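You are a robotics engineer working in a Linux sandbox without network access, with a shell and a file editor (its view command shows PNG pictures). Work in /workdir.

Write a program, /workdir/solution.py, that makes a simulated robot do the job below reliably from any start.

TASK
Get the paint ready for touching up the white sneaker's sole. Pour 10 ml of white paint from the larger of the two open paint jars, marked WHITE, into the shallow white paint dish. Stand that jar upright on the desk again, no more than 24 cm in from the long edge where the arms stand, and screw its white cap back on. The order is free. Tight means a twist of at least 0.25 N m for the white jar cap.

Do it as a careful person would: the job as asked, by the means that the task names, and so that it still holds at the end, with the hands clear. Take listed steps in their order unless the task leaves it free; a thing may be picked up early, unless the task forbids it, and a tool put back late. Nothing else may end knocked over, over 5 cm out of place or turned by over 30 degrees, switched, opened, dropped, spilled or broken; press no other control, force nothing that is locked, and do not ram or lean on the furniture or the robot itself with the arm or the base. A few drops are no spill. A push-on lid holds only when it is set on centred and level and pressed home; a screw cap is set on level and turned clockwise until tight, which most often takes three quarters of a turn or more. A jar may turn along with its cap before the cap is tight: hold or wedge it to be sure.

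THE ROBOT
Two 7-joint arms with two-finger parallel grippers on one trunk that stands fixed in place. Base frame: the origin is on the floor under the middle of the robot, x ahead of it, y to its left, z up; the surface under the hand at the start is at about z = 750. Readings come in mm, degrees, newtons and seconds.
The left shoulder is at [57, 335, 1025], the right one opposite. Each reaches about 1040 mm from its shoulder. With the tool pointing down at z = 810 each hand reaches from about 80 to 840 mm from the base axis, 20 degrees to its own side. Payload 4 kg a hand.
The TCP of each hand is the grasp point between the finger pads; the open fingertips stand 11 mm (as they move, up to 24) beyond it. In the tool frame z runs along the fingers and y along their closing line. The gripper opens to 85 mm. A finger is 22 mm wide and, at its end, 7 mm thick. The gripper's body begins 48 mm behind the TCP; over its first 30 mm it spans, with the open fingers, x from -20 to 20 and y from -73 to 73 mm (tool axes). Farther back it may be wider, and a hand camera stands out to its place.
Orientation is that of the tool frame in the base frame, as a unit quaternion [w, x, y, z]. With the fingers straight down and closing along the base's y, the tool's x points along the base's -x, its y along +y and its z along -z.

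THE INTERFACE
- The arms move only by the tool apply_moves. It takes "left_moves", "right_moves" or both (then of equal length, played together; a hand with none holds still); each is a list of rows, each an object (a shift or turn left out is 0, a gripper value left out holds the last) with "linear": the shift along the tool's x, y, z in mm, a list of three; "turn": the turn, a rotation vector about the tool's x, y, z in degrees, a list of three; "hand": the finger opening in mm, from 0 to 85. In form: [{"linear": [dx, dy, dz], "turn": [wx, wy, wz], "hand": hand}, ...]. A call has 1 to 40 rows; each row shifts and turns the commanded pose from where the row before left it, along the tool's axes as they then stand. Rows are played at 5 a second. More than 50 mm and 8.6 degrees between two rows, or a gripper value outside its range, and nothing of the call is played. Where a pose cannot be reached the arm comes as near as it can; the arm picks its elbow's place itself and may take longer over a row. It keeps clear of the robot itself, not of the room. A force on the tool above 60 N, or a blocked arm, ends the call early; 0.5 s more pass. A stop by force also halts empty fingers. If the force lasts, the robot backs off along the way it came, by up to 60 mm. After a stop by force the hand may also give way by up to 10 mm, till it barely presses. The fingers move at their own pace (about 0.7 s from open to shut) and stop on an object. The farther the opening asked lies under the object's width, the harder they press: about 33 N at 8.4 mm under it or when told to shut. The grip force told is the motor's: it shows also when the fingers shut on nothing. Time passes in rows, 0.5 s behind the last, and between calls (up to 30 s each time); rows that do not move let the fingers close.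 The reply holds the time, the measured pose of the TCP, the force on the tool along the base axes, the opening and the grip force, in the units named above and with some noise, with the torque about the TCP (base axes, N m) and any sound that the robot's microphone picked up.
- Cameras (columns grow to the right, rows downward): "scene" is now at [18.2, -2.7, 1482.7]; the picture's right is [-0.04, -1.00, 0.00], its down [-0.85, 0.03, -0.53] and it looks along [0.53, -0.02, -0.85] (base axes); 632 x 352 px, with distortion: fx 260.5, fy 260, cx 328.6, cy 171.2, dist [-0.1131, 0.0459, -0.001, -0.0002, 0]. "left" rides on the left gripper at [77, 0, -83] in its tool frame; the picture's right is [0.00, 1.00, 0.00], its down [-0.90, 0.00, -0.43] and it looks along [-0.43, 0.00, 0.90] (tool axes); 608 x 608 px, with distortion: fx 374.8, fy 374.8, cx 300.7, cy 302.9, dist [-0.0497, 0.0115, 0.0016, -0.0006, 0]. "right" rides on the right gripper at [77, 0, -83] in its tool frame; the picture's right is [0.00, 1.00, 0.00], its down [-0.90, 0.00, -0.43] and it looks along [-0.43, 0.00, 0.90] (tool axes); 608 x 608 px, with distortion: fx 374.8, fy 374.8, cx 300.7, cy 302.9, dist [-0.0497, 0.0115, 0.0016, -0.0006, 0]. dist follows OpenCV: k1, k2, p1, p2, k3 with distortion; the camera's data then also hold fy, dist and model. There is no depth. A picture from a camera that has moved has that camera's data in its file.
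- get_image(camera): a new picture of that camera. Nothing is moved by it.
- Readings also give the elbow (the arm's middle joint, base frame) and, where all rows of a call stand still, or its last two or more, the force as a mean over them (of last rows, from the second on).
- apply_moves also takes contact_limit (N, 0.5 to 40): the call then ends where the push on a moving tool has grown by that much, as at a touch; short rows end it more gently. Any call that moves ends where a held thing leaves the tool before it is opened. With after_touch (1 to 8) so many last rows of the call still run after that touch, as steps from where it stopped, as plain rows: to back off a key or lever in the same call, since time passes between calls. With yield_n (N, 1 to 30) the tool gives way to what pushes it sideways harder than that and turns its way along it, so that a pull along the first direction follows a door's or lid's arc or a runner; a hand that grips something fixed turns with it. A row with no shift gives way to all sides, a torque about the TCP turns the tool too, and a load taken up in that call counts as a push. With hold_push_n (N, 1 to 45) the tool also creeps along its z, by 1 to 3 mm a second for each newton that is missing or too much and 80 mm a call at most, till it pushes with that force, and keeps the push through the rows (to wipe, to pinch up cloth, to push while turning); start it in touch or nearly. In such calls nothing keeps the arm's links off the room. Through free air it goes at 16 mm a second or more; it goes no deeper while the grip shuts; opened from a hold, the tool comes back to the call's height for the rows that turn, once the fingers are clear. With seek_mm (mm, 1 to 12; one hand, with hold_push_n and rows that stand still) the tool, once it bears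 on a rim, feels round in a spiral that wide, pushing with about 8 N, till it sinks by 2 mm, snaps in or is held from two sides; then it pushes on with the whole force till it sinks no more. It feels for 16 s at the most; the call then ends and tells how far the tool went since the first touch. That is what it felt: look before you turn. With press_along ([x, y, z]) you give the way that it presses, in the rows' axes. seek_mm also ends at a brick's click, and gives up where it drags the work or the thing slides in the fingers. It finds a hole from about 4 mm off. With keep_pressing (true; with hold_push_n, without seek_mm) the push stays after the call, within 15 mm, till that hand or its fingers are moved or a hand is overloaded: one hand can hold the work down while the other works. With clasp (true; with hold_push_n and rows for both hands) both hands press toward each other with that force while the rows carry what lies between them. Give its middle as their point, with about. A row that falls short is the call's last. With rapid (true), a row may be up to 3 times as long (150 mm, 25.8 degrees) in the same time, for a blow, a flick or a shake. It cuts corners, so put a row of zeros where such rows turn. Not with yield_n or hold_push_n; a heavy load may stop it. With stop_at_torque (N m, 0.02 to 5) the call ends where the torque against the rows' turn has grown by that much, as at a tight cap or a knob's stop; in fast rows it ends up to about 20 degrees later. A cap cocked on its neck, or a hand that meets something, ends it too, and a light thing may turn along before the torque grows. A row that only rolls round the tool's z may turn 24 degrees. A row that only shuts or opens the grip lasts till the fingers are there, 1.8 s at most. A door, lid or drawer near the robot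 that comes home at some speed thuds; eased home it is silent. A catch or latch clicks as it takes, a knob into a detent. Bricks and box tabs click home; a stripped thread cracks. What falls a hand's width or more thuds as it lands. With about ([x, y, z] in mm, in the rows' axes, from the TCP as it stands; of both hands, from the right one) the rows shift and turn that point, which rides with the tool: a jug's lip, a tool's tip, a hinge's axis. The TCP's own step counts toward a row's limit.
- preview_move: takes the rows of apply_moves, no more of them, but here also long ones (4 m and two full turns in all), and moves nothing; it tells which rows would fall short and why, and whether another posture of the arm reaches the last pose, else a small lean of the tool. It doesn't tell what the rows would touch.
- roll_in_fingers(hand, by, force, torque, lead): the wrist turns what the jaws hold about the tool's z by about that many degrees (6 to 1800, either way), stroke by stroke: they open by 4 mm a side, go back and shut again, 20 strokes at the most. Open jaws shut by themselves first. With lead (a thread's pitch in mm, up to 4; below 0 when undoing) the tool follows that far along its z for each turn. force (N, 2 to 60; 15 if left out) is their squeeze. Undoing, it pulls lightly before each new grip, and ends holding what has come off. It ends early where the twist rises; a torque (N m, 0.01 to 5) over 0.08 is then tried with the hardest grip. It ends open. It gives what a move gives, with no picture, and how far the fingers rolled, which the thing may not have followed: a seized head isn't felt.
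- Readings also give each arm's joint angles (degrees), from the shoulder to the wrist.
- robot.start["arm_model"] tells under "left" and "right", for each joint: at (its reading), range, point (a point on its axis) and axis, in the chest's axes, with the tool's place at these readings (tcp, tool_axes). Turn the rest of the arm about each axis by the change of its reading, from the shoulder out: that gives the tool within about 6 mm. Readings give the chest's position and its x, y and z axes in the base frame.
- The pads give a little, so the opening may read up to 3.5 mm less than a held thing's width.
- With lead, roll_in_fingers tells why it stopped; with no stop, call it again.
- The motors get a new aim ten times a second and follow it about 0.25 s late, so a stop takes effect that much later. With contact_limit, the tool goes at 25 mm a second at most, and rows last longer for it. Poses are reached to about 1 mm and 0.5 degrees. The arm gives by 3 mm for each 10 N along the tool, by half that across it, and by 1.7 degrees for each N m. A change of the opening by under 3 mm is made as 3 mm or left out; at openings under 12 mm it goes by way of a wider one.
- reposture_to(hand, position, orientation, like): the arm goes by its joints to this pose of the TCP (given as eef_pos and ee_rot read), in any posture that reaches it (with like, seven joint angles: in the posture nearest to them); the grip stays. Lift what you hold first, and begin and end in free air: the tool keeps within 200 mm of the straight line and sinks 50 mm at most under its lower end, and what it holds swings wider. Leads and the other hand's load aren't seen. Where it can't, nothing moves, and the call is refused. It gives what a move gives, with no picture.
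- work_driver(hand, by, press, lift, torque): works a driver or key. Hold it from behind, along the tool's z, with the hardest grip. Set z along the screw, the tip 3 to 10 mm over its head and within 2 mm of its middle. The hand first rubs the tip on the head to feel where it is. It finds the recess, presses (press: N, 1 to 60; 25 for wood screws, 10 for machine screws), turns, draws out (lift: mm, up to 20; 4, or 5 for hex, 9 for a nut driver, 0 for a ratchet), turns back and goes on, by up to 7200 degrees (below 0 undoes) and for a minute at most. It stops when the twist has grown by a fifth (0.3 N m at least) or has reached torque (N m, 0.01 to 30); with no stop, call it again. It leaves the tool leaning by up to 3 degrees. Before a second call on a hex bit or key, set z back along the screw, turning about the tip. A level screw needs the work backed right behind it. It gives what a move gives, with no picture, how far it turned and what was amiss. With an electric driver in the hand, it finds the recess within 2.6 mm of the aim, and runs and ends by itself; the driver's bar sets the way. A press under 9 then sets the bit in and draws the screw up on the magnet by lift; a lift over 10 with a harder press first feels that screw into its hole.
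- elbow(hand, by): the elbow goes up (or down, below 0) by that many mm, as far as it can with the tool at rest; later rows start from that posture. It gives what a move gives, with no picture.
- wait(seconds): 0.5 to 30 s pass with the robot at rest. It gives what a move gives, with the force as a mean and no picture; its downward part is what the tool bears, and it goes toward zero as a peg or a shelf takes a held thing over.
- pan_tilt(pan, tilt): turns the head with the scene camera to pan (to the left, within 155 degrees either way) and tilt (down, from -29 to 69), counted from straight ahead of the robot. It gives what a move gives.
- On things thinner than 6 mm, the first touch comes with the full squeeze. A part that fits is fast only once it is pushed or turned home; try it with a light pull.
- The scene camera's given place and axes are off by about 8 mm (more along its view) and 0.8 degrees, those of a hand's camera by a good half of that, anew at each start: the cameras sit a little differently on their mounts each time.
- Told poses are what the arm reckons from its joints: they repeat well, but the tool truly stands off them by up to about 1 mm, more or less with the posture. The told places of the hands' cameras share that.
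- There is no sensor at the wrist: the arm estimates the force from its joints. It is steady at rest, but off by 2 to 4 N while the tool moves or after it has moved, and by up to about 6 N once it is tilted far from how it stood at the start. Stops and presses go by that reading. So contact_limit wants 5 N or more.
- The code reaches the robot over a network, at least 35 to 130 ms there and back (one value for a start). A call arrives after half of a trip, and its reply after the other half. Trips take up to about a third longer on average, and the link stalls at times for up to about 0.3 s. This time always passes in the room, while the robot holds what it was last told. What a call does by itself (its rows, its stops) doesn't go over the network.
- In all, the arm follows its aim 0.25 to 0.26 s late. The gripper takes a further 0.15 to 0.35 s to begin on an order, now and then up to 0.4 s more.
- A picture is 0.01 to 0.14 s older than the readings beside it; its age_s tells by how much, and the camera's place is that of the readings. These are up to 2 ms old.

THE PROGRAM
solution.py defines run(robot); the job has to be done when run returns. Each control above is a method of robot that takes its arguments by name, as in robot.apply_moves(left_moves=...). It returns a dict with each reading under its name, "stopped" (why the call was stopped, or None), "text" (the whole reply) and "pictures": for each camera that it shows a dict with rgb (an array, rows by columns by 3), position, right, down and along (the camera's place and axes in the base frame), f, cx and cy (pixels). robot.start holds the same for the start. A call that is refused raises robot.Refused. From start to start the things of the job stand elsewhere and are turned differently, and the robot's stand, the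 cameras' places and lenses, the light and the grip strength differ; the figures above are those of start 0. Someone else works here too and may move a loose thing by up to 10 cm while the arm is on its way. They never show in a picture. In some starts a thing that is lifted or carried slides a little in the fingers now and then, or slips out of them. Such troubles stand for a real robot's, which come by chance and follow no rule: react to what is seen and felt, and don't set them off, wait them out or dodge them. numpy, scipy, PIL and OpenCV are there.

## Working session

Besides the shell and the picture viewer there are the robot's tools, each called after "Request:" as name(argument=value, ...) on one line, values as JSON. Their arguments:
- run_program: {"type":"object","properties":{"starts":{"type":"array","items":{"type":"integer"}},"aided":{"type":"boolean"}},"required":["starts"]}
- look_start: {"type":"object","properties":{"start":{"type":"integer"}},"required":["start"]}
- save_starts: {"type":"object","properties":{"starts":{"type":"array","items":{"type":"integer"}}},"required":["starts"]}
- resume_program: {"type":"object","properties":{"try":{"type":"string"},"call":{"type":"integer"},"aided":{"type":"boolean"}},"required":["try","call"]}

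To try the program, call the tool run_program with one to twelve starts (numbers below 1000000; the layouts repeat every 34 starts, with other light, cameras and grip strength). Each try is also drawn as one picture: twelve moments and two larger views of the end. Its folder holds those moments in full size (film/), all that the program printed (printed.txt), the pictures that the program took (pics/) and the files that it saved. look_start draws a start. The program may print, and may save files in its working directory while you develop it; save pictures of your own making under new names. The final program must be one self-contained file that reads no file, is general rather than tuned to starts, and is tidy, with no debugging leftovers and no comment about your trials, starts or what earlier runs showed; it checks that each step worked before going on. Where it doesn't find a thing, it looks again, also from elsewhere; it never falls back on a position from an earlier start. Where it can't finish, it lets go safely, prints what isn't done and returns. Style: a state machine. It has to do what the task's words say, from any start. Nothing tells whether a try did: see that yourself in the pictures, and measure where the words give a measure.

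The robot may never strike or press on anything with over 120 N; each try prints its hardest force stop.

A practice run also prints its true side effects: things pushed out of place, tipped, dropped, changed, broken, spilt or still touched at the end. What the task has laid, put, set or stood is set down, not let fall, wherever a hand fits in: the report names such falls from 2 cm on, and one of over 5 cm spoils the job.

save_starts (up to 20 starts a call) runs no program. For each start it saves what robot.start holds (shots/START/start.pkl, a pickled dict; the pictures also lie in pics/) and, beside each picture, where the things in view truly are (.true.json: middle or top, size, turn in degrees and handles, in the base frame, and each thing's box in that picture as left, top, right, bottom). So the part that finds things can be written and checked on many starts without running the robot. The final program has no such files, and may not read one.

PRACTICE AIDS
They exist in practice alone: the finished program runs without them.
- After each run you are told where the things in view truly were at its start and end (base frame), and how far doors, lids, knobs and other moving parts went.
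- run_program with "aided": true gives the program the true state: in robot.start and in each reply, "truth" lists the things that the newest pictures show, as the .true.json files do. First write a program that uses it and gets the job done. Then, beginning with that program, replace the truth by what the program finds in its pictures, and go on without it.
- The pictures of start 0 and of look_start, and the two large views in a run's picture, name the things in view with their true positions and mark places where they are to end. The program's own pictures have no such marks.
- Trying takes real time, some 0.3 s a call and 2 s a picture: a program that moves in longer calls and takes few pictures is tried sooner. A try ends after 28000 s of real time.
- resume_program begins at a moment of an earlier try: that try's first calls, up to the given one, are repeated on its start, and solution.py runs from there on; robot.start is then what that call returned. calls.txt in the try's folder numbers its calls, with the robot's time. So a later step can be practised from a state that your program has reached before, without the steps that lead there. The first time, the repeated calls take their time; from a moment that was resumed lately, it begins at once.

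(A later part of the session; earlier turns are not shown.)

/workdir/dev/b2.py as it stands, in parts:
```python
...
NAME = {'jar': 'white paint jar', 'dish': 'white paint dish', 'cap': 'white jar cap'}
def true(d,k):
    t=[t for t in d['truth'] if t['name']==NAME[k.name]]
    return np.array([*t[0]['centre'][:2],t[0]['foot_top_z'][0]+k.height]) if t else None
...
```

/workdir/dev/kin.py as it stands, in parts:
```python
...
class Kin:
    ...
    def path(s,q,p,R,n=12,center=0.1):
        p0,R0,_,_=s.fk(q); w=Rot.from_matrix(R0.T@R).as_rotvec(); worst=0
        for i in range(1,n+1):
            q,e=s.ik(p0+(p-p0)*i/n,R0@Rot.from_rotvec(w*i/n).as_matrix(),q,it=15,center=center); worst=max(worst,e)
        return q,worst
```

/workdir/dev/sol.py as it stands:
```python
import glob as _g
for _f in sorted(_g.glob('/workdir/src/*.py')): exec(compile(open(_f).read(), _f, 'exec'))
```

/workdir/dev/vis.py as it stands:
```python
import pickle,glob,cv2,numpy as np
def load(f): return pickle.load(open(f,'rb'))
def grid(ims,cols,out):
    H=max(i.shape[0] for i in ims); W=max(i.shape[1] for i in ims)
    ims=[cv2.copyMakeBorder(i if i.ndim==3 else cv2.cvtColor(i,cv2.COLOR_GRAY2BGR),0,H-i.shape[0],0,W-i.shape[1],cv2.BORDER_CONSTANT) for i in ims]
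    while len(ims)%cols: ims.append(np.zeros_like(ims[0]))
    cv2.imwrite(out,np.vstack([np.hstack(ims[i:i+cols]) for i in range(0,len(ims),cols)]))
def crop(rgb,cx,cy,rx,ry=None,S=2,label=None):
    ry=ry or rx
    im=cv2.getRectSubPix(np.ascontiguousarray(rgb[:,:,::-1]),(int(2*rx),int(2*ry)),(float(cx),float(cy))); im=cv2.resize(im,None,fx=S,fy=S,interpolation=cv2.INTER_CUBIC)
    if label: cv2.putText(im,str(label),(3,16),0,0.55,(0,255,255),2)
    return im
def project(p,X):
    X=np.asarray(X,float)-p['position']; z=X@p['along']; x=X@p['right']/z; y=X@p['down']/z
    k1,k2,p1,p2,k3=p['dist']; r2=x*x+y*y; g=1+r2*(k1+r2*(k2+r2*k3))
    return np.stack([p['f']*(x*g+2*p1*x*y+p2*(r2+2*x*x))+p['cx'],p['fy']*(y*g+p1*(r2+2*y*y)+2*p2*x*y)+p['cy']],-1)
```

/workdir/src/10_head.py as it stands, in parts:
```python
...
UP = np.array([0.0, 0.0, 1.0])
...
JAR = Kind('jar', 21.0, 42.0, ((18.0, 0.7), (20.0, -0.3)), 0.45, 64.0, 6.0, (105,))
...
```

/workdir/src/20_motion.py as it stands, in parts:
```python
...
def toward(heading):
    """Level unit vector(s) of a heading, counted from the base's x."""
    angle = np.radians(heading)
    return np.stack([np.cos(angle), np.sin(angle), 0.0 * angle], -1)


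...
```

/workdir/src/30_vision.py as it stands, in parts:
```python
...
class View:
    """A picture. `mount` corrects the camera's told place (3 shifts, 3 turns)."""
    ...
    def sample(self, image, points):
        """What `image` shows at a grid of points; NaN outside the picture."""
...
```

```bash
cd /workdir && cut -c1-200 runs/010_start33/printed.txt | head -130 | cut -c1-170 | sed -n 10,130p | grep -v '^pic.*pour' | head -70
```

```text
31.4 apply r n12 [379.9 180.5 836.4] 90.0 90.0 w 85.2 0.1 F [0.2, 0.2, -0.5] T [-0.2, 0.2, 0.0] J [53, 51, -10, 67, 9, 62, 26] 
pic 5 cal [('paint jar', [279.0, -71.0, 771.0], 0), ('paint dish', [284.0, -182.0, 764.0], 0), ('jar cap', [380.0, 180.0, 756.0], 0)]
34.5 apply r n12 [319.6 179.7 837.2] -0.0 90.1 w 85.2 0.1 F [1.7, 1.4, -0.7] T [-0.29, 0.38, 0.01] J [70, 47, 13, 76, -11, 58, -55] 
pic 6 cal [('paint jar', [279.0, -71.0, 771.0], 0), ('paint dish', [284.0, -182.0, 764.0], 0), ('jar cap', [380.0, 180.0, 756.0], 0)]
35.6 apply r n2 [380.1 180.6 837.1] 0.2 90.2 w 85.2 0.1 F [-0.5, 1.3, -0.4] T [-0.5, 0.02, 0.0] J [64, 51, 13, 67, -11, 63, -50] 
pic 7 cal [('paint jar', [279.0, -71.0, 771.0], 0), ('paint dish', [284.0, -182.0, 764.0], 0), ('jar cap', [380.0, 180.0, 756.0], 0)]
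41.0 apply r n23 [ 467.2 -720.1 1030.8] -89.8 90.2 w 85.2 0.0 F [0.8, 0.3, -0.3] T [-0.47, 0.21, 0.0] J [-23, 41, 47, 59, -29, 90, -28] 
pic 8 scale [('paint jar', [279.0, -71.0, 771.0], 0), ('paint dish', [284.0, -182.0, 764.0], 0), ('jar cap', [380.0, 180.0, 756.0], 0)]
45.3 apply r n18 [ 285.9 -181.9  841.3] 29.7 100.4 w 85.2 0.1 F [-0.5, -0.2, -0.9] T [-0.21, 0.01, 0.19] J [38, 22, 7, 126, -4, 42, 1] 
pic 9 predish [('paint jar', [279.0, -71.0, 771.0], 0), ('paint dish', [284.0, -182.0, 764.0], 0), ('jar cap', [380.0, 180.0, 756.0], 0)]
46.2 apply r n1 [ 284.4 -182.1  812.8] 30.1 100.0 w 85.2 0.2 F [-0.6, -0.8, 0.7] T [-0.08, 0.15, -0.03] J [37, 26, 6, 128, -5, 36, 3] 
47.0 apply r n1 [ 284.3 -182.1  812.5] 30.1 99.9 w 85.2 0.1 F [-0.1, -0.7, 0.9] T [-0.08, 0.17, 0.02] J [37, 26, 6, 128, -5, 35, 3] 
48.6 apply r n5 [ 283.8 -182.1  772.1] 29.7 99.8 w 85.2 0.0 F [-0.6, 0.4, 0.6] T [-0.17, 0.03, 0.13] J [36, 33, 5, 130, -6, 27, 3] 
50.6 apply r n1 [ 283.9 -182.1  772.4] 29.8 99.8 w 71.2 25.0 F [-0.8, 0.6, 0.4] T [-0.19, 0.03, 0.13] J [36, 33, 5, 130, -6, 27, 3] 
pic 10 gripdish [('paint jar', [279.0, -71.0, 771.0], 0), ('paint dish', [284.0, -182.0, 764.0], 0), ('jar cap', [380.0, 180.0, 756.0], 0)]
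51.5 apply r n1 [ 283.6 -182.6  784.2] 30.1 99.8 w 71.2 24.5 F [-0.9, 0.6, -0.9] T [-0.14, 0.07, -0.13] J [36, 31, 5, 130, -6, 29, 3] 
pic 11 helddish [('paint jar', [279.0, -71.0, 771.0], 0), ('paint dish', [284.0, -182.0, 776.0], 0), ('jar cap', [380.0, 180.0, 756.0], 0)]
58.8 apply r n29 [ 638.4 -700.8  803.7] 90.1 100.3 w 70.0 22.8 F [-0.9, 1.8, 0.2] T [-0.3, 0.01, 0.1] J [-33, 62, -13, 51, 23, 65, 109] 
pic 12 overscale [('paint jar', [279.0, -71.0, 771.0], 0), ('paint dish', [638.0, -687.0, 784.0], 1)]
59.7 apply r n1 [ 640.2 -700.7  802.4] 89.9 99.9 w 70.0 22.4 F [-1.5, 0.5, 5.9] T [-0.19, 0.07, 0.2] J [-33, 63, -13, 50, 22, 65, 109] 
61.3 apply r n8 [ 641.1 -701.1  802.3] 90.1 99.8 w 70.0 22.0 F [-0.9, 0.8, 1.7] T [-0.21, 0.02, 0.1] J [-33, 63, -13, 49, 22, 66, 109] stopped in row 5 (right hand): the 
62.5 apply r n1 [ 640.1 -699.9  802.1] 90.1 99.9 w 85.2 0.1 F [0.1, -0.2, -0.5] T [-0.03, 0.03, 0.17] J [-34, 62, -13, 51, 22, 64, 109] 
63.7 apply r n2 [ 640.3 -700.6  859.9] 90.1 99.8 w 85.2 0.0 F [-0.2, 1.0, -0.8] T [-0.19, 0.06, -0.03] J [-33, 59, -14, 46, 21, 72, 111] 
pic 13 putdish [('paint jar', [279.0, -71.0, 771.0], 0), ('paint dish', [640.0, -686.0, 782.0], 0)]
70.8 apply r n28 [ 601.1 -665.   908.2] -105.2 79.9 w 85.2 0.1 F [-0.9, 0.4, -1.0] T [-0.2, 0.06, 0.21] J [-19, 50, 20, 57, -6, 72, -72] 
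pic 14 tare [('paint jar', [279.0, -71.0, 771.0], 0), ('paint dish', [640.0, -686.0, 782.0], 0)]
75.4 apply r n19 [279.1 -70.2 847.4] -30.2 105.2 w 64.4 0.0 F [-0.1, 0.0, -0.1] T [-0.07, 0.11, -0.09] J [24, 27, -18, 119, -10, 41, -63] 
pic 15 prejar [('paint jar', [279.0, -71.0, 771.0], 0), ('paint dish', [640.0, -686.0, 782.0], 0), ('jar cap', [380.0, 180.0, 756.0], 0)]
76.3 apply r n1 [279.3 -70.9 817.1] -29.8 105.2 w 64.4 0.1 F [-0.2, -0.4, -0.5] T [-0.08, -0.08, -0.08] J [24, 31, -17, 120, -9, 35, -62] 
77.7 apply r n4 [279.7 -71.7 777.4] -30.3 104.6 w 64.4 0.1 F [0.5, 0.0, 0.8] T [-0.01, 0.15, 0.13] J [25, 37, -16, 122, -9, 27, -61] 
79.4 apply r n1 [279.4 -71.8 777.2] -30.3 104.6 w 41.6 24.5 F [0.4, 0.0, 0.6] T [-0.01, 0.13, 0.14] J [25, 37, -16, 122, -9, 27, -61] 
pic 16 gripjar [('paint jar', [279.0, -72.0, 771.0], 0), ('paint dish', [640.0, -686.0, 782.0], 0), ('jar cap', [380.0, 180.0, 756.0], 0)]
80.3 apply r n1 [278.8 -70.9 789.9] -29.8 105.1 w 41.6 24.7 F [-0.7, 1.0, -1.0] T [-0.2, 0.15, 0.02] J [25, 35, -17, 122, -9, 30, -61] 
pic 17 heldjar [('paint jar', [278.0, -71.0, 784.0], 0), ('paint dish', [640.0, -686.0, 782.0], 0), ('jar cap', [380.0, 180.0, 756.0], 0)]
88.2 apply r n31 [ 633.4 -705.1  833.8] -105.1 105.1 w 39.6 20.1 F [-0.3, -0.8, 0.1] T [0.06, 0.24, -0.04] J [-39, 72, 5, 22, -19, 93, -64] 
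90.3 apply r n5 [ 635.4 -704.2  838.8] -105.0 85.0 w 39.6 20.4 F [-0.6, -0.5, -1.2] T [-0.18, 0.07, 0.04] J [-26, 62, 14, 42, -8, 75, -70] 
91.6 apply r n3 [ 633.9 -702.1  837.6] -104.8 76.8 w 39.6 20.3 F [0.8, 0.2, -0.4] T [-0.22, 0.25, -0.24] J [-21, 61, 19, 48, -4, 70, -74] 
99.4 apply r n2 [ 635.2 -700.9  838.3] -105.1 70.9 w 39.6 19.8 F [-1.3, 0.2, -0.3] T [-0.17, 0.03, -0.03] J [-17, 60, 22, 50, -1, 67, -78] 
107.2 apply r n2 [ 635.6 -699.9  838.1] -105.2 64.9 w 39.6 19.9 F [0.6, -0.9, 0.0] T [0.09, 0.17, 0.14] J [-12, 61, 26, 52, 3, 65, -82] 
115.1 apply r n2 [ 636.  -699.3  839.5] -104.6 59.2 w 39.6 20.0 F [0.4, 2.2, -0.9] T [-0.4, 0.13, 0.05] J [-9, 62, 28, 54, 7, 63, -86] 
123.0 apply r n3 [ 635.5 -697.1  838.4] -105.2 52.6 w 39.6 19.6 F [2.3, 0.7, -0.7] T [-0.12, 0.54, -0.16] J [-4, 64, 32, 56, 10, 62, -91] 
131.0 apply r n2 [ 637.6 -696.6  835.8] -104.8 47.1 w 39.6 20.5 F [1.0, 2.0, -1.7] T [-0.48, 0.73, 0.07] J [-1, 66, 35, 56, 13, 62, -94] 
138.9 apply r n3 [ 637.8 -694.2  835.6] -104.9 40.8 w 39.6 20.2 F [1.3, 1.6, 0.4] T [-0.3, 0.26, -0.11] J [2, 69, 38, 56, 16, 62, -98] 
147.9 apply r n8 [ 634.7 -703.1  837.5] -105.0 85.0 w 39.6 20.3 F [-1.5, 1.5, -0.3] T [-0.37, -0.12, 0.07] J [-27, 62, 14, 43, -8, 74, -70] 
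pic 48 back20 [('paint jar', [633.0, -707.0, 820.0], 18), ('paint dish', [677.0, -682.0, 782.0], 0)]
pic 49 back20 [('paint jar', [633.0, -707.0, 819.0], 18), ('paint dish', [677.0, -682.0, 782.0], 0)]
152.4 apply r n4 [ 634.3 -705.2  831.3] -105.2 104.8 w 39.6 20.2 F [-2.0, 0.7, -1.3] T [-0.29, -0.3, -0.04] J [-38, 73, 5, 21, -18, 93, -65] 
pic 50 back00 [('paint jar', [635.0, -703.0, 813.0], 2), ('paint dish', [685.0, -676.0, 782.0], 0)]
pic 51 back00 [('paint jar', [635.0, -703.0, 813.0], 2), ('paint dish', [685.0, -676.0, 782.0], 0)]
161.9 apply r n29 [409.6 -39.7 791. ] -89.9 105.5 w 39.2 19.9 F [0.3, -0.6, -1.5] T [0.0, 0.06, 0.11] J [28, 37, -3, 114, -29, 24, -95] 
pic 52 heldjar [('paint jar', [409.0, -39.0, 772.0], 0), ('paint dish', [685.0, -676.0, 782.0], 0), ('jar cap', [380.0, 180.0, 756.0], 0)]
162.8 apply r n1 [411.1 -40.  789.7] -89.8 105.1 w 39.2 19.5 F [-1.6, 0.0, 6.5] T [-0.18, -0.17, 0.27] J [29, 37, -3, 113, -28, 25, -95] 
164.1 apply r n8 [411.3 -39.9 789.8] -89.8 105.0 w 39.2 20.2 F [-0.2, -0.2, 1.3] T [-0.27, -0.06, 0.19] J [29, 37, -3, 113, -28, 24, -95] stopped in row 3 (right hand): t
165.3 apply r n1 [411.2 -40.8 789.5] -89.8 104.7 w 64.8 0.1 F [-1.2, -0.2, 0.7] T [-0.21, -0.1, 0.11] J [29, 37, -2, 113, -28, 26, -96] 
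166.4 apply r n2 [409.3 -39.8 847.8] -90.4 105.0 w 64.8 0.0 F [-1.3, -0.3, -0.3] T [-0.25, -0.16, -0.13] J [33, 30, 2, 111, -25, 34, -101] 
pic 53 putjar [('paint jar', [411.0, -40.0, 771.0], 0), ('paint dish', [685.0, -676.0, 782.0], 0), ('jar cap', [380.0, 180.0, 756.0], 0)]
169.7 apply r n13 [379.2 180.4 845.9] -30.0 90.1 w 64.8 0.0 F [0.2, 1.1, 0.6] T [-0.23, 0.15, 0.12] J [57, 50, -2, 67, 2, 64, -89] 
pic 54 precap [('paint jar', [411.0, -40.0, 771.0], 0), ('paint dish', [685.0, -676.0, 782.0], 0), ('jar cap', [380.0, 180.0, 756.0], 0)]
170.7 apply r n1 [380.2 179.3 813.7] -30.0 89.9 w 64.8 0.1 F [-1.2, -1.4, -0.9] T [0.15, 0.0, 0.18] J [57, 52, -2, 69, 2, 59, -89] 
171.5 apply r n1 [380.4 180.9 815.7] -30.0 89.9 w 64.8 0.1 F [-0.6, -1.3, -0.7] T [0.03, 0.03, 0.03] J [57, 52, -2, 69, 2, 59, -89] 
172.5 apply r n1 [379.6 179.6 814. ] -29.9 89.9 w 64.8 0.0 F [-0.4, 0.6, 0.2] T [-0.19, -0.06, 0.07] J [56, 52, -3, 68, 3, 60, -90] 
174.0 apply r n4 [380.2 179.7 775. ] -30.0 89.9 w 64.8 0.1 F [-0.2, 1.0, -0.5] T [-0.21, -0.01, -0.05] J [56, 55, -3, 70, 3, 55, -90] 
175.9 apply r n1 [380.2 179.7 775.2] -30.0 89.9 w 43.6 25.1 F [-0.2, 0.9, -0.6] T [-0.2, -0.01, -0.04] J [56, 55, -3, 70, 3, 55, -90] 
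pic 55 gripcap [('paint jar', [411.0, -40.0, 771.0], 0), ('paint dish', [685.0, -676.0, 782.0], 0), ('jar cap', [380.0, 180.0, 756.0], 0)]
177.4 apply r n4 [379.7 180.1 845.2] -30.0 90.2 w 43.6 24.8 F [-0.5, 0.4, -1.7] T [-0.11, 0.04, 0.03] J [56, 50, -3, 67, 2, 63, -89] 
pic 56 heldcap [('paint jar', [411.0, -40.0, 771.0], 0), ('paint dish', [685.0, -676.0, 782.0], 0), ('jar cap', [380.0, 180.0, 826.0], 1)]
179.9 apply r n5 [389.  -29.1 876.1] -25.1 89.8 w 43.6 24.9 F [0.1, 0.8, 0.5] T [-0.21, 0.19, 0.11] J [40, 30, -4, 101, 3, 49, -70] 
pic 57 jarwithcap [('paint jar', [411.0, -40.0, 771.0], 0), ('paint dish', [685.0, -676.0, 782.0], 0), ('jar cap', [389.0, -29.0, 857.0], 1)]
183.7 apply l n14 [397.3  41.6 784.3] -80.1 15.0 w 70.4 0.0 F [2.1, -0.9, -0.4] T [0.09, 0.22, -0.28] J [-50, 106, -63, 128, -15, -7, 134] 
pic 58 lefthold [('paint jar', [411.0, -40.0, 771.0], 0), ('paint dish', [685.0, -676.0, 782.0], 0), ('jar cap', [389.0, -29.0, 858.0], 1)]
```

```bash
cd /workdir/dev && python3 - <<'E'
import pickle
L=pickle.load(open('labels.pkl','rb'))
import itertools
for s,g in itertools.groupby(sorted(L.items(),key=lambda kv:(kv[0][0],kv[0][1])),key=lambda kv:kv[0][0]):
    print(s,' '.join(f"{k[2].replace('pour','')}:{v}" for k,v in g))
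E
python3 b13.py 2>&1 | cut -c1-120 | awk '{print}' | grep -v grip | head -60
python3 - <<'E'
import sys; sys.path.insert(0,'.')
from vis import *
ims=[]
for s in (0,8,12,24,32,33):
    d=load(glob.glob(f'../runs/010_start{s}/p008*')[0]); ims.append(cv2.resize(d['pic']['rgb'][:430,:,::-1],None,fx=0.75,fy=0.75))
grid(ims,3,'../v/m.png')
E
```

```text
0 scale:0 tare:18 00:18 20:18 28:18 28:18 28:18 28:18 34:18 34:18 34:18 34:18 40:18 40:18 40:18 40:18 46:18 46:21 46:22 46:23 52:24 52:26 52:27 52:28 58:29 58:32 58:33 58:33 64:34 64:36 64:37 64:38 back20:38 back20:38 back00:38 back00:38
8 scale:0 tare:18 00:18 20:18 28:18 28:18 28:18 28:18 34:18 34:18 34:18 34:18 40:18 40:18 40:18 40:18 46:18 46:20 46:21 46:22 52:23 52:26 52:27 52:28 58:28 58:31 58:32 58:33 64:33 64:35 64:54 64:54 back20:37 back20:37 back00:37 back00:37
32 scale:0 tare:18 00:18 20:18 28:18 28:18 28:18 28:18 34:18 34:18 34:18 34:18 40:18 40:18 40:18 40:18 46:18 46:18 46:18 46:18 52:18 52:18 52:18 52:19 58:19 58:22 58:23 58:23 64:23 64:25 64:27 64:27 back20:28 back20:18 back00:28 back00:18
33 scale:0 tare:18 00:31 20:52 28:36 28:28 28:35 28:35 34:22 34:18 34:18 34:18 40:18 40:18 40:18 40:18 46:18 46:18 46:18 46:18 52:19 52:20 52:22 52:22 58:23 58:26 58:27 58:19 64:28 64:31 64:32 64:22 back20:34 back20:22 back00:31 back00:33
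0 helddish 0.31 slide [ 1.4  0.2 -2.9] 0.8 err [ 1.2  0.8 -2.3] tilt 0.7 0 0.77
0 overscale 0.45 slide [ 0.2 -0.3  6.3] -10.2 err [ 3.  -0.1  4.7] tilt 10.5 0 0.76
0 heldjar 0.69 slide [-1.5  0.4  1.1] 0.0 err [-1.9  0.   0.5] tilt 0.6 1 0.47
0 pour00 0.7 slide [-1.3 -0.9  1.2] -0.0 err [-1.6 -0.7  0.9] tilt 0.5 0 0.49
0 pour20 0.39 slide [-4.  -1.1  2.8] -0.8 err [-4.1 -1.3  3.1] tilt 20.9 20 0.47
0 back20 0.41 slide [ 0.5 -0.4  0.2] 0.5 err [ 0.7 -0.6  0.5] tilt 19.8 20 0.47
0 back20 0.48 slide [-1.7 -0.9  2. ] 1.6 err [-2.1 -1.1  2.6] tilt 18.8 21 0.47
0 back00 0.69 slide [-2.2 -0.7  2.1] 0.1 err [-1.9 -1.   1.1] tilt 0.2 0 0.46
0 back00 0.67 slide [-2.1 -0.7  1.8] 0.0 err [-1.7 -1.1  1.1] tilt 0.2 0 0.47
0 heldjar 0.5 slide [-2.4 -1.3  2.5] 2.9 err [-3.4 -1.2  2.3] tilt 2.9 1 0.48
8 helddish 0.44 slide [-6.1 -0.1  2.9] -3.1 err [-5.4 -0.7  2.6] tilt 2.8 1 0.78
8 overscale 0.38 slide [ 2.2 -1.4 -0.1] -3.3 err [ 2.2 -1.7  0.4] tilt 3.4 0 0.81
8 heldjar 0.62 slide [-0.4 -0.5 -0.5] 1.0 err [-0.7 -0.3 -0.2] tilt 0.9 1 0.48
8 pour00 0.59 slide [-2.8 -0.2  0.3] -0.6 err [-2.4  0.6  0. ] tilt 0.6 0 0.48
8 pour20 0.25 slide [ 0.4  0.5 -2.3] 1.1 err [-0.1  1.5 -1.3] tilt 18.8 20 0.47
8 back20 0.45 slide [-7.5  0.   3.4] -3.1 err [-6.8  1.4  2.8] tilt 23.2 20 0.49
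8 back20 0.36 slide [-4.4  0.   1.6] -1.1 err [-4.4  1.4  1.5] tilt 21.4 20 0.48
8 back00 0.54 slide [-2.9 -0.7  1.1] 1.4 err [-3.8  0.7  1.1] tilt 1.5 0 0.49
8 back00 0.56 slide [-2.8 -0.4  1.1] 1.5 err [-3.1  0.5  1.1] tilt 1.6 0 0.49
8 heldjar 0.29 slide [ 4.9 -1.6 -5.4] 0.1 err [ 5.  -0.8 -5.3] tilt 0.1 1 0.48
12 helddish NONE ([490.0, -207.0, 776.0], 0)
24 helddish 0.54 slide [ 0.4  0.8 -0.7] 0.2 err [ 0.1  1.  -1.2] tilt 0.8 1 0.81
24 overscale 0.35 slide [ 0.7  1.3 -1.3] -0.8 err [ 0.8  1.3 -1.5] tilt 0.8 1 0.78
32 helddish 0.5 slide [-6.3  0.2  2.5] -2.9 err [-5.8  0.3  2.1] tilt 2.9 0 0.79
32 overscale 0.44 slide [-4.4 -1.   1.2] 0.2 err [-3.4 -0.1  1.4] tilt 0.5 0 0.81
32 heldjar 0.54 slide [-3.6  0.1 -0.3] 1.1 err [-3.   0.2  0.1] tilt 1.6 1 0.47
32 pour00 0.68 slide [-3.4 -1.4  0.8] 0.1 err [-3.2 -0.2  0.8] tilt 0.3 1 0.48
32 pour20 0.42 slide [-4.2 -1.7  0. ] -1.4 err [-3.  -0.3  0.5] tilt 21.1 20 0.47
32 back20 0.35 slide [-1.1 -0.7 -1.1] 0.8 err [-1.2  0.5 -1.5] tilt 18.8 20 0.47
32 back20 0.32 slide [-3.8 -1.1 -0.2] -2.0 err [-2.5  0.3 -0.6] tilt 21.7 20 0.48
32 back00 0.66 slide [-3.8 -1.6  1.4] 0.4 err [-3.4 -0.4  0.9] tilt 0.7 1 0.48
32 back00 0.66 slide [-4.2 -1.7  1.1] 0.5 err [-3.6 -0.5  0.8] tilt 0.8 1 0.48
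32 heldjar 0.38 slide [ 1.2  0.4 -3.4] 0.2 err [ 0.6  0.9 -3.3] tilt 0.8 1 0.48
33 helddish 0.51 slide [0.7 1.1 1.9] 1.3 err [-0.2  1.4  1.7] tilt 1.3 0 0.77
33 overscale 0.48 slide [15.4  0.5  9.6] -0.0 err [-0.2  0.8  0.4] tilt 0.6 1 0.77
33 heldjar 0.68 slide [-1.9 -0.1  2.5] 0.6 err [-1.8 -0.2  2.8] tilt 1.2 0 0.47
33 pour00 0.72 slide [-0.7 -0.5 13.6] 1.7 err [-2.5 -0.1  2. ] tilt 2.2 2 0.47
33 pour20 0.56 slide [-13.5  -0.4  22.7] -6.5 err [-12.4  -0.4  10. ] tilt 26.1 18 0.46
33 back20 0.52 slide [-0.8 -0.6 15.6] 3.2 err [-3.3 -1.   4.1] tilt 16.4 18 0.46
33 back20 0.5 slide [-1.  -0.8 15.5] 3.2 err [-2.9 -0.7  3.3] tilt 16.5 18 0.46
33 back00 0.71 slide [-0.4 -0.6 14.6] 2.4 err [-2.4 -0.   2.6] tilt 2.7 2 0.46
33 back00 0.71 slide [-0.3 -0.7 14.6] 2.4 err [-2.3 -0.1  2.7] tilt 2.6 2 0.46
33 heldjar 0.37 slide [-1.  -0.1 16. ] 2.9 err [-5.1 -0.4  3.8] tilt 3.9 0 0.47
```

View /workdir/v/m.png

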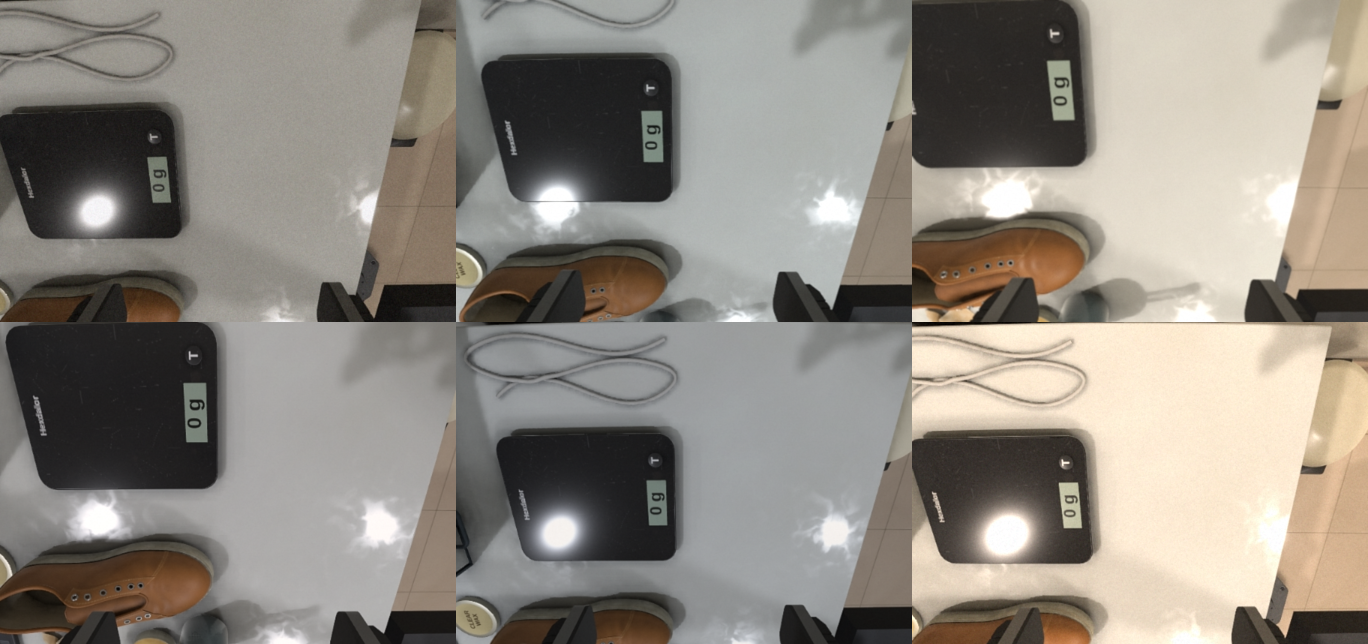

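```bash
cd /workdir/dev && cat > c1.py <<'E'
from b2 import *
M=pickle.load(open('mounts.pkl','rb'))
def tool(d):
    l=d['last']; return np.array(l['right_eef_pos']),Rotation.from_quat(np.roll(l['right_ee_rot'],-1)).as_matrix()
def texture(view, pts):
    sh=pts.shape[:-1]
    a=np.nan_to_num(view.sample(view.shade, pts.reshape(-1, sh[-2]*sh[-1], 3))).reshape(sh)
    g=np.concatenate([np.diff(a,axis=-2).reshape(*sh[:-2],-1), np.diff(a,n=2,axis=-1).reshape(*sh[:-2],-1)*0.5],-1)
    g=np.tanh(g/0.08)
    return g/np.linalg.norm(g,axis=-1,keepdims=True)
ims=[]
for s,m in M.items():
    ref=None; out=[]
    for f in sorted(glob.glob(f'../runs/010_start{s}/p*right*.pkl')):
        tag=f.split('_')[-1][:-4]; d=load(f); at,A=tool(d); v=View(d['pic'],m)
        if tag=='gripjar':
            t=true(d,JAR); h=np.degrees(np.arctan2(A[1,0],A[0,0]))
            P=t+21*toward(h+np.arange(-54,55,3.))[None]+np.arange(-40,0,1.)[:,None,None]*UP
            P=(P-at)@A; ref=texture(v,(at+P@A.T)[None])[0]; c0=A.T@(t-21*UP-at)
        elif ref is not None and tag[:4] in ('held','pour','back') and 'cap' not in tag and 'dish' not in tag:
            t0=time.time()
            D=np.array([[x,0,z] for x in np.arange(-18,19,1.) for z in np.arange(-6,22,1.)])
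            sc=texture(v,at+(P[None]+D[:,None,None])@A.T)@ref
            b=sc.argmax(); near=np.linalg.norm(D,axis=1)<=3
            tt=[t for t in d['truth'] if t['name']==NAME['jar']]
            out.append(f"{tag[-4:]}:({D[b][0]:.0f},{D[b][2]:.0f}){sc[b]:.2f}/{sc[near].max():.2f}"+(str(np.round(A.T@(tt[0]['centre']-at)-c0)[[0,2]].astype(int)) if tt and s==33 else ''))
            if tag in('heldjar','pour64'): ims.append(cv2.resize(np.clip(v.sample(v.rgb,at+P@A.T)[::-1,::-1,::-1],0,255).astype(np.uint8),None,fx=3,fy=3))
    if out: print(s,' '.join(out[::2]+out[-1:]),round(time.time()-t0,2))
grid(ims,12,'../v/m.png')
E
python3 c1.py
```

```text
0 djar:(0,0)0.72/0.72 ur20:(4,-6)0.29/0.26 ur28:(2,-3)0.41/0.34 ur28:(2,-3)0.41/0.33 ur34:(3,-4)0.30/0.27 ur34:(4,-6)0.32/0.28 ur40:(2,-3)0.37/0.30 ur40:(2,-3)0.37/0.30 ur46:(2,-3)0.38/0.36 ur46:(2,-3)0.37/0.35 ur52:(4,-6)0.36/0.33 ur52:(2,-3)0.35/0.33 ur58:(3,-5)0.32/0.30 ur58:(3,-5)0.33/0.30 ur64:(2,-3)0.37/0.33 ur64:(2,-3)0.39/0.35 ck20:(3,-4)0.36/0.29 ck00:(2,-3)0.32/0.30 djar:(4,-5)0.30/0.28 0.15
8 djar:(0,0)0.89/0.89 ur20:(-1,-1)0.71/0.71 ur28:(-1,0)0.75/0.75 ur28:(0,-1)0.77/0.77 ur34:(1,-3)0.46/0.39 ur34:(1,-3)0.48/0.44 ur40:(-1,0)0.77/0.77 ur40:(-1,0)0.77/0.77 ur46:(-1,0)0.72/0.72 ur46:(-1,0)0.75/0.75 ur52:(1,-3)0.47/0.43 ur52:(1,-3)0.48/0.43 ur58:(-1,0)0.62/0.62 ur58:(-1,0)0.63/0.63 ur64:(-1,0)0.76/0.76 ur64:(-1,0)0.77/0.77 ck20:(0,-1)0.60/0.60 ck00:(-1,0)0.70/0.70 djar:(-6,9)0.36/0.19 0.13
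32 djar:(-1,1)0.84/0.84 ur20:(-8,18)0.26/0.23 ur28:(-1,2)0.27/0.27 ur28:(-1,2)0.28/0.28 ur34:(-1,2)0.26/0.26 ur34:(-1,2)0.26/0.26 ur40:(1,-1)0.28/0.28 ur40:(1,-1)0.28/0.28 ur46:(1,-1)0.31/0.31 ur46:(1,-1)0.31/0.31 ur52:(-1,1)0.29/0.29 ur52:(-1,1)0.30/0.30 ur58:(-1,2)0.28/0.28 ur58:(-1,2)0.28/0.28 ur64:(1,-1)0.30/0.30 ur64:(1,-1)0.29/0.29 ck20:(1,-1)0.29/0.29 ck00:(-1,2)0.25/0.25 djar:(2,-2)0.66/0.66 0.12
33 djar:(0,0)0.81/0.81[0 0] ur20:(0,14)0.44/0.08[ 1 12] ur28:(1,12)0.46/0.10[ 1 12] ur28:(-4,21)0.43/0.08[ 0 12] ur34:(-3,20)0.39/0.10[ 1 12] ur34:(-3,20)0.39/0.10[ 1 12] ur40:(-3,20)0.42/0.12[ 1 12] ur40:(-3,20)0.42/0.12[ 1 12] ur46:(-3,20)0.39/0.11[ 1 12] ur46:(-3,20)0.40/0.10[ 1 12] ur52:(-3,20)0.34/0.09[ 1 12] ur52:(-3,20)0.35/0.08[ 1 12] ur58:(-2,18)0.46/0.13[ 1 11] ur58:(-2,18)0.44/0.12[ 1 11] ur64:(-4,21)0.39/0.10[ 1 12] ur64:(-4,21)0.38/0.09[ 1 12] ck20:(0,14)0.39/0.08[ 1 12] ck00:(0,14)0.40/0.10[ 1 12] djar:(2,12)0.46/0.12[ 3 12] 0.12
```

```bash
cd /workdir && python3 - <<'E'
import glob,re
for f in sorted(glob.glob('runs/01[012]*/printed.txt')):
    seq=[];cur=[]
    for l in open(f):
        m=re.match(r'([\d.]+) \w+ r .* w ([\d.]+) ([\d.]+) F',l)
        if m:
            w,g=float(m[2]),float(m[3])
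            if g>8: cur.append(w)
            elif cur: seq.append(cur);cur=[]
    if cur: seq.append(cur)
    print(f.split('/')[1],[ (c[0],c[1],min(c),max(c),c[-1]) for c in seq if len(c)>2][:4])
E
python3 - <<'E'
# when did the things move without the robot touching them
import glob,sys
sys.path.insert(0,'/workdir/dev')
from vis import *
for r in sorted(glob.glob('/workdir/runs/01[012]*')):
    last={};out=[]
    for f in sorted(glob.glob(r+'/p*.pkl')):
        d=load(f); tag=f.split('/')[-1][:-4]
        for t in d['truth']:
            if t['name'] in ('white paint jar','white paint dish','white jar cap'):
                c=np.array(t['centre']); n=t['name']
                if n in last and np.linalg.norm(c-last[n][0])>15 and ('pre' in tag or 'survey' in tag or 'cal' in tag[-4:] or 'grip' in tag): out.append((n[-4:],last[n][1][5:],tag[5:],(c-last[n][0]).tolist()))
                last[n]=(c,tag)
    print(r.split('/')[-1],out)
E
```

```text
010_start0 [(70.5, 70.5, 70.5, 70.5, 70.5), (40.3, 40.3, 40.3, 40.3, 40.3), (43.2, 43.2, 43.2, 43.2, 43.2), (70.5, 70.5, 70.5, 70.5, 70.5)]
010_start12 []
010_start24 [(71.2, 71.2, 69.6, 71.2, 69.6)]
010_start32 [(71.3, 71.3, 71.3, 71.3, 71.3), (41.3, 41.3, 41.3, 41.3, 41.3), (43.5, 43.5, 43.5, 43.5, 43.5), (71.3, 71.3, 71.3, 71.3, 71.3)]
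010_start33 [(71.2, 71.2, 70.0, 71.2, 70.0), (41.6, 41.6, 39.2, 41.6, 39.2), (43.6, 43.6, 43.6, 43.6, 43.6)]
010_start8 [(71.2, 71.2, 71.2, 71.2, 71.2), (41.6, 41.6, 41.6, 41.6, 41.6), (43.7, 43.7, 43.7, 43.7, 43.7), (71.5, 71.5, 71.5, 71.5, 71.5)]
011_start13 [(43.5, 43.5, 43.5, 43.5, 43.5)]
011_start2 [(43.5, 43.5, 43.5, 43.5, 43.5)]
011_start31 [(43.5, 43.5, 43.5, 43.5, 43.5)]
011_start6 [(43.5, 43.5, 43.5, 43.5, 43.5)]
012_start0 [(43.7, 43.7, 43.7, 43.7, 43.7), (43.9, 43.9, 42.9, 43.9, 42.9)]
012_start1 [(43.6, 43.6, 43.6, 43.6, 43.6), (44.0, 44.0, 44.0, 44.0, 44.0)]
012_start13 [(43.5, 43.5, 43.5, 43.5, 43.5), (44.0, 44.0, 43.3, 44.0, 43.3)]
012_start26 [(43.6, 43.6, 43.6, 43.6, 43.6)]
012_start27 [(43.6, 43.6, 42.8, 43.6, 42.8), (43.6, 42.8, 42.8, 43.6, 42.8)]
010_start0 [('dish', 'right_helddish', 'right_overscale', [241.0, -626.0, 20.0])]
010_start12 []
010_start24 [('dish', 'right_helddish', 'right_overscale', [321.0, -758.0, 23.0])]
010_start32 [('dish', 'right_helddish', 'right_overscale', [330.0, -528.0, 17.0])]
010_start33 [('dish', 'right_helddish', 'right_overscale', [354.0, -505.0, 8.0])]
010_start8 [('dish', 'right_scale', 'right_predish', [25.0, -33.0, 0.0]), ('dish', 'right_helddish', 'right_overscale', [177.0, -353.0, 17.0])]
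011_start13 []
011_start2 []
011_start31 []
011_start6 []
012_start0 []
012_start1 []
012_start13 []
012_start26 []
012_start27 []
```

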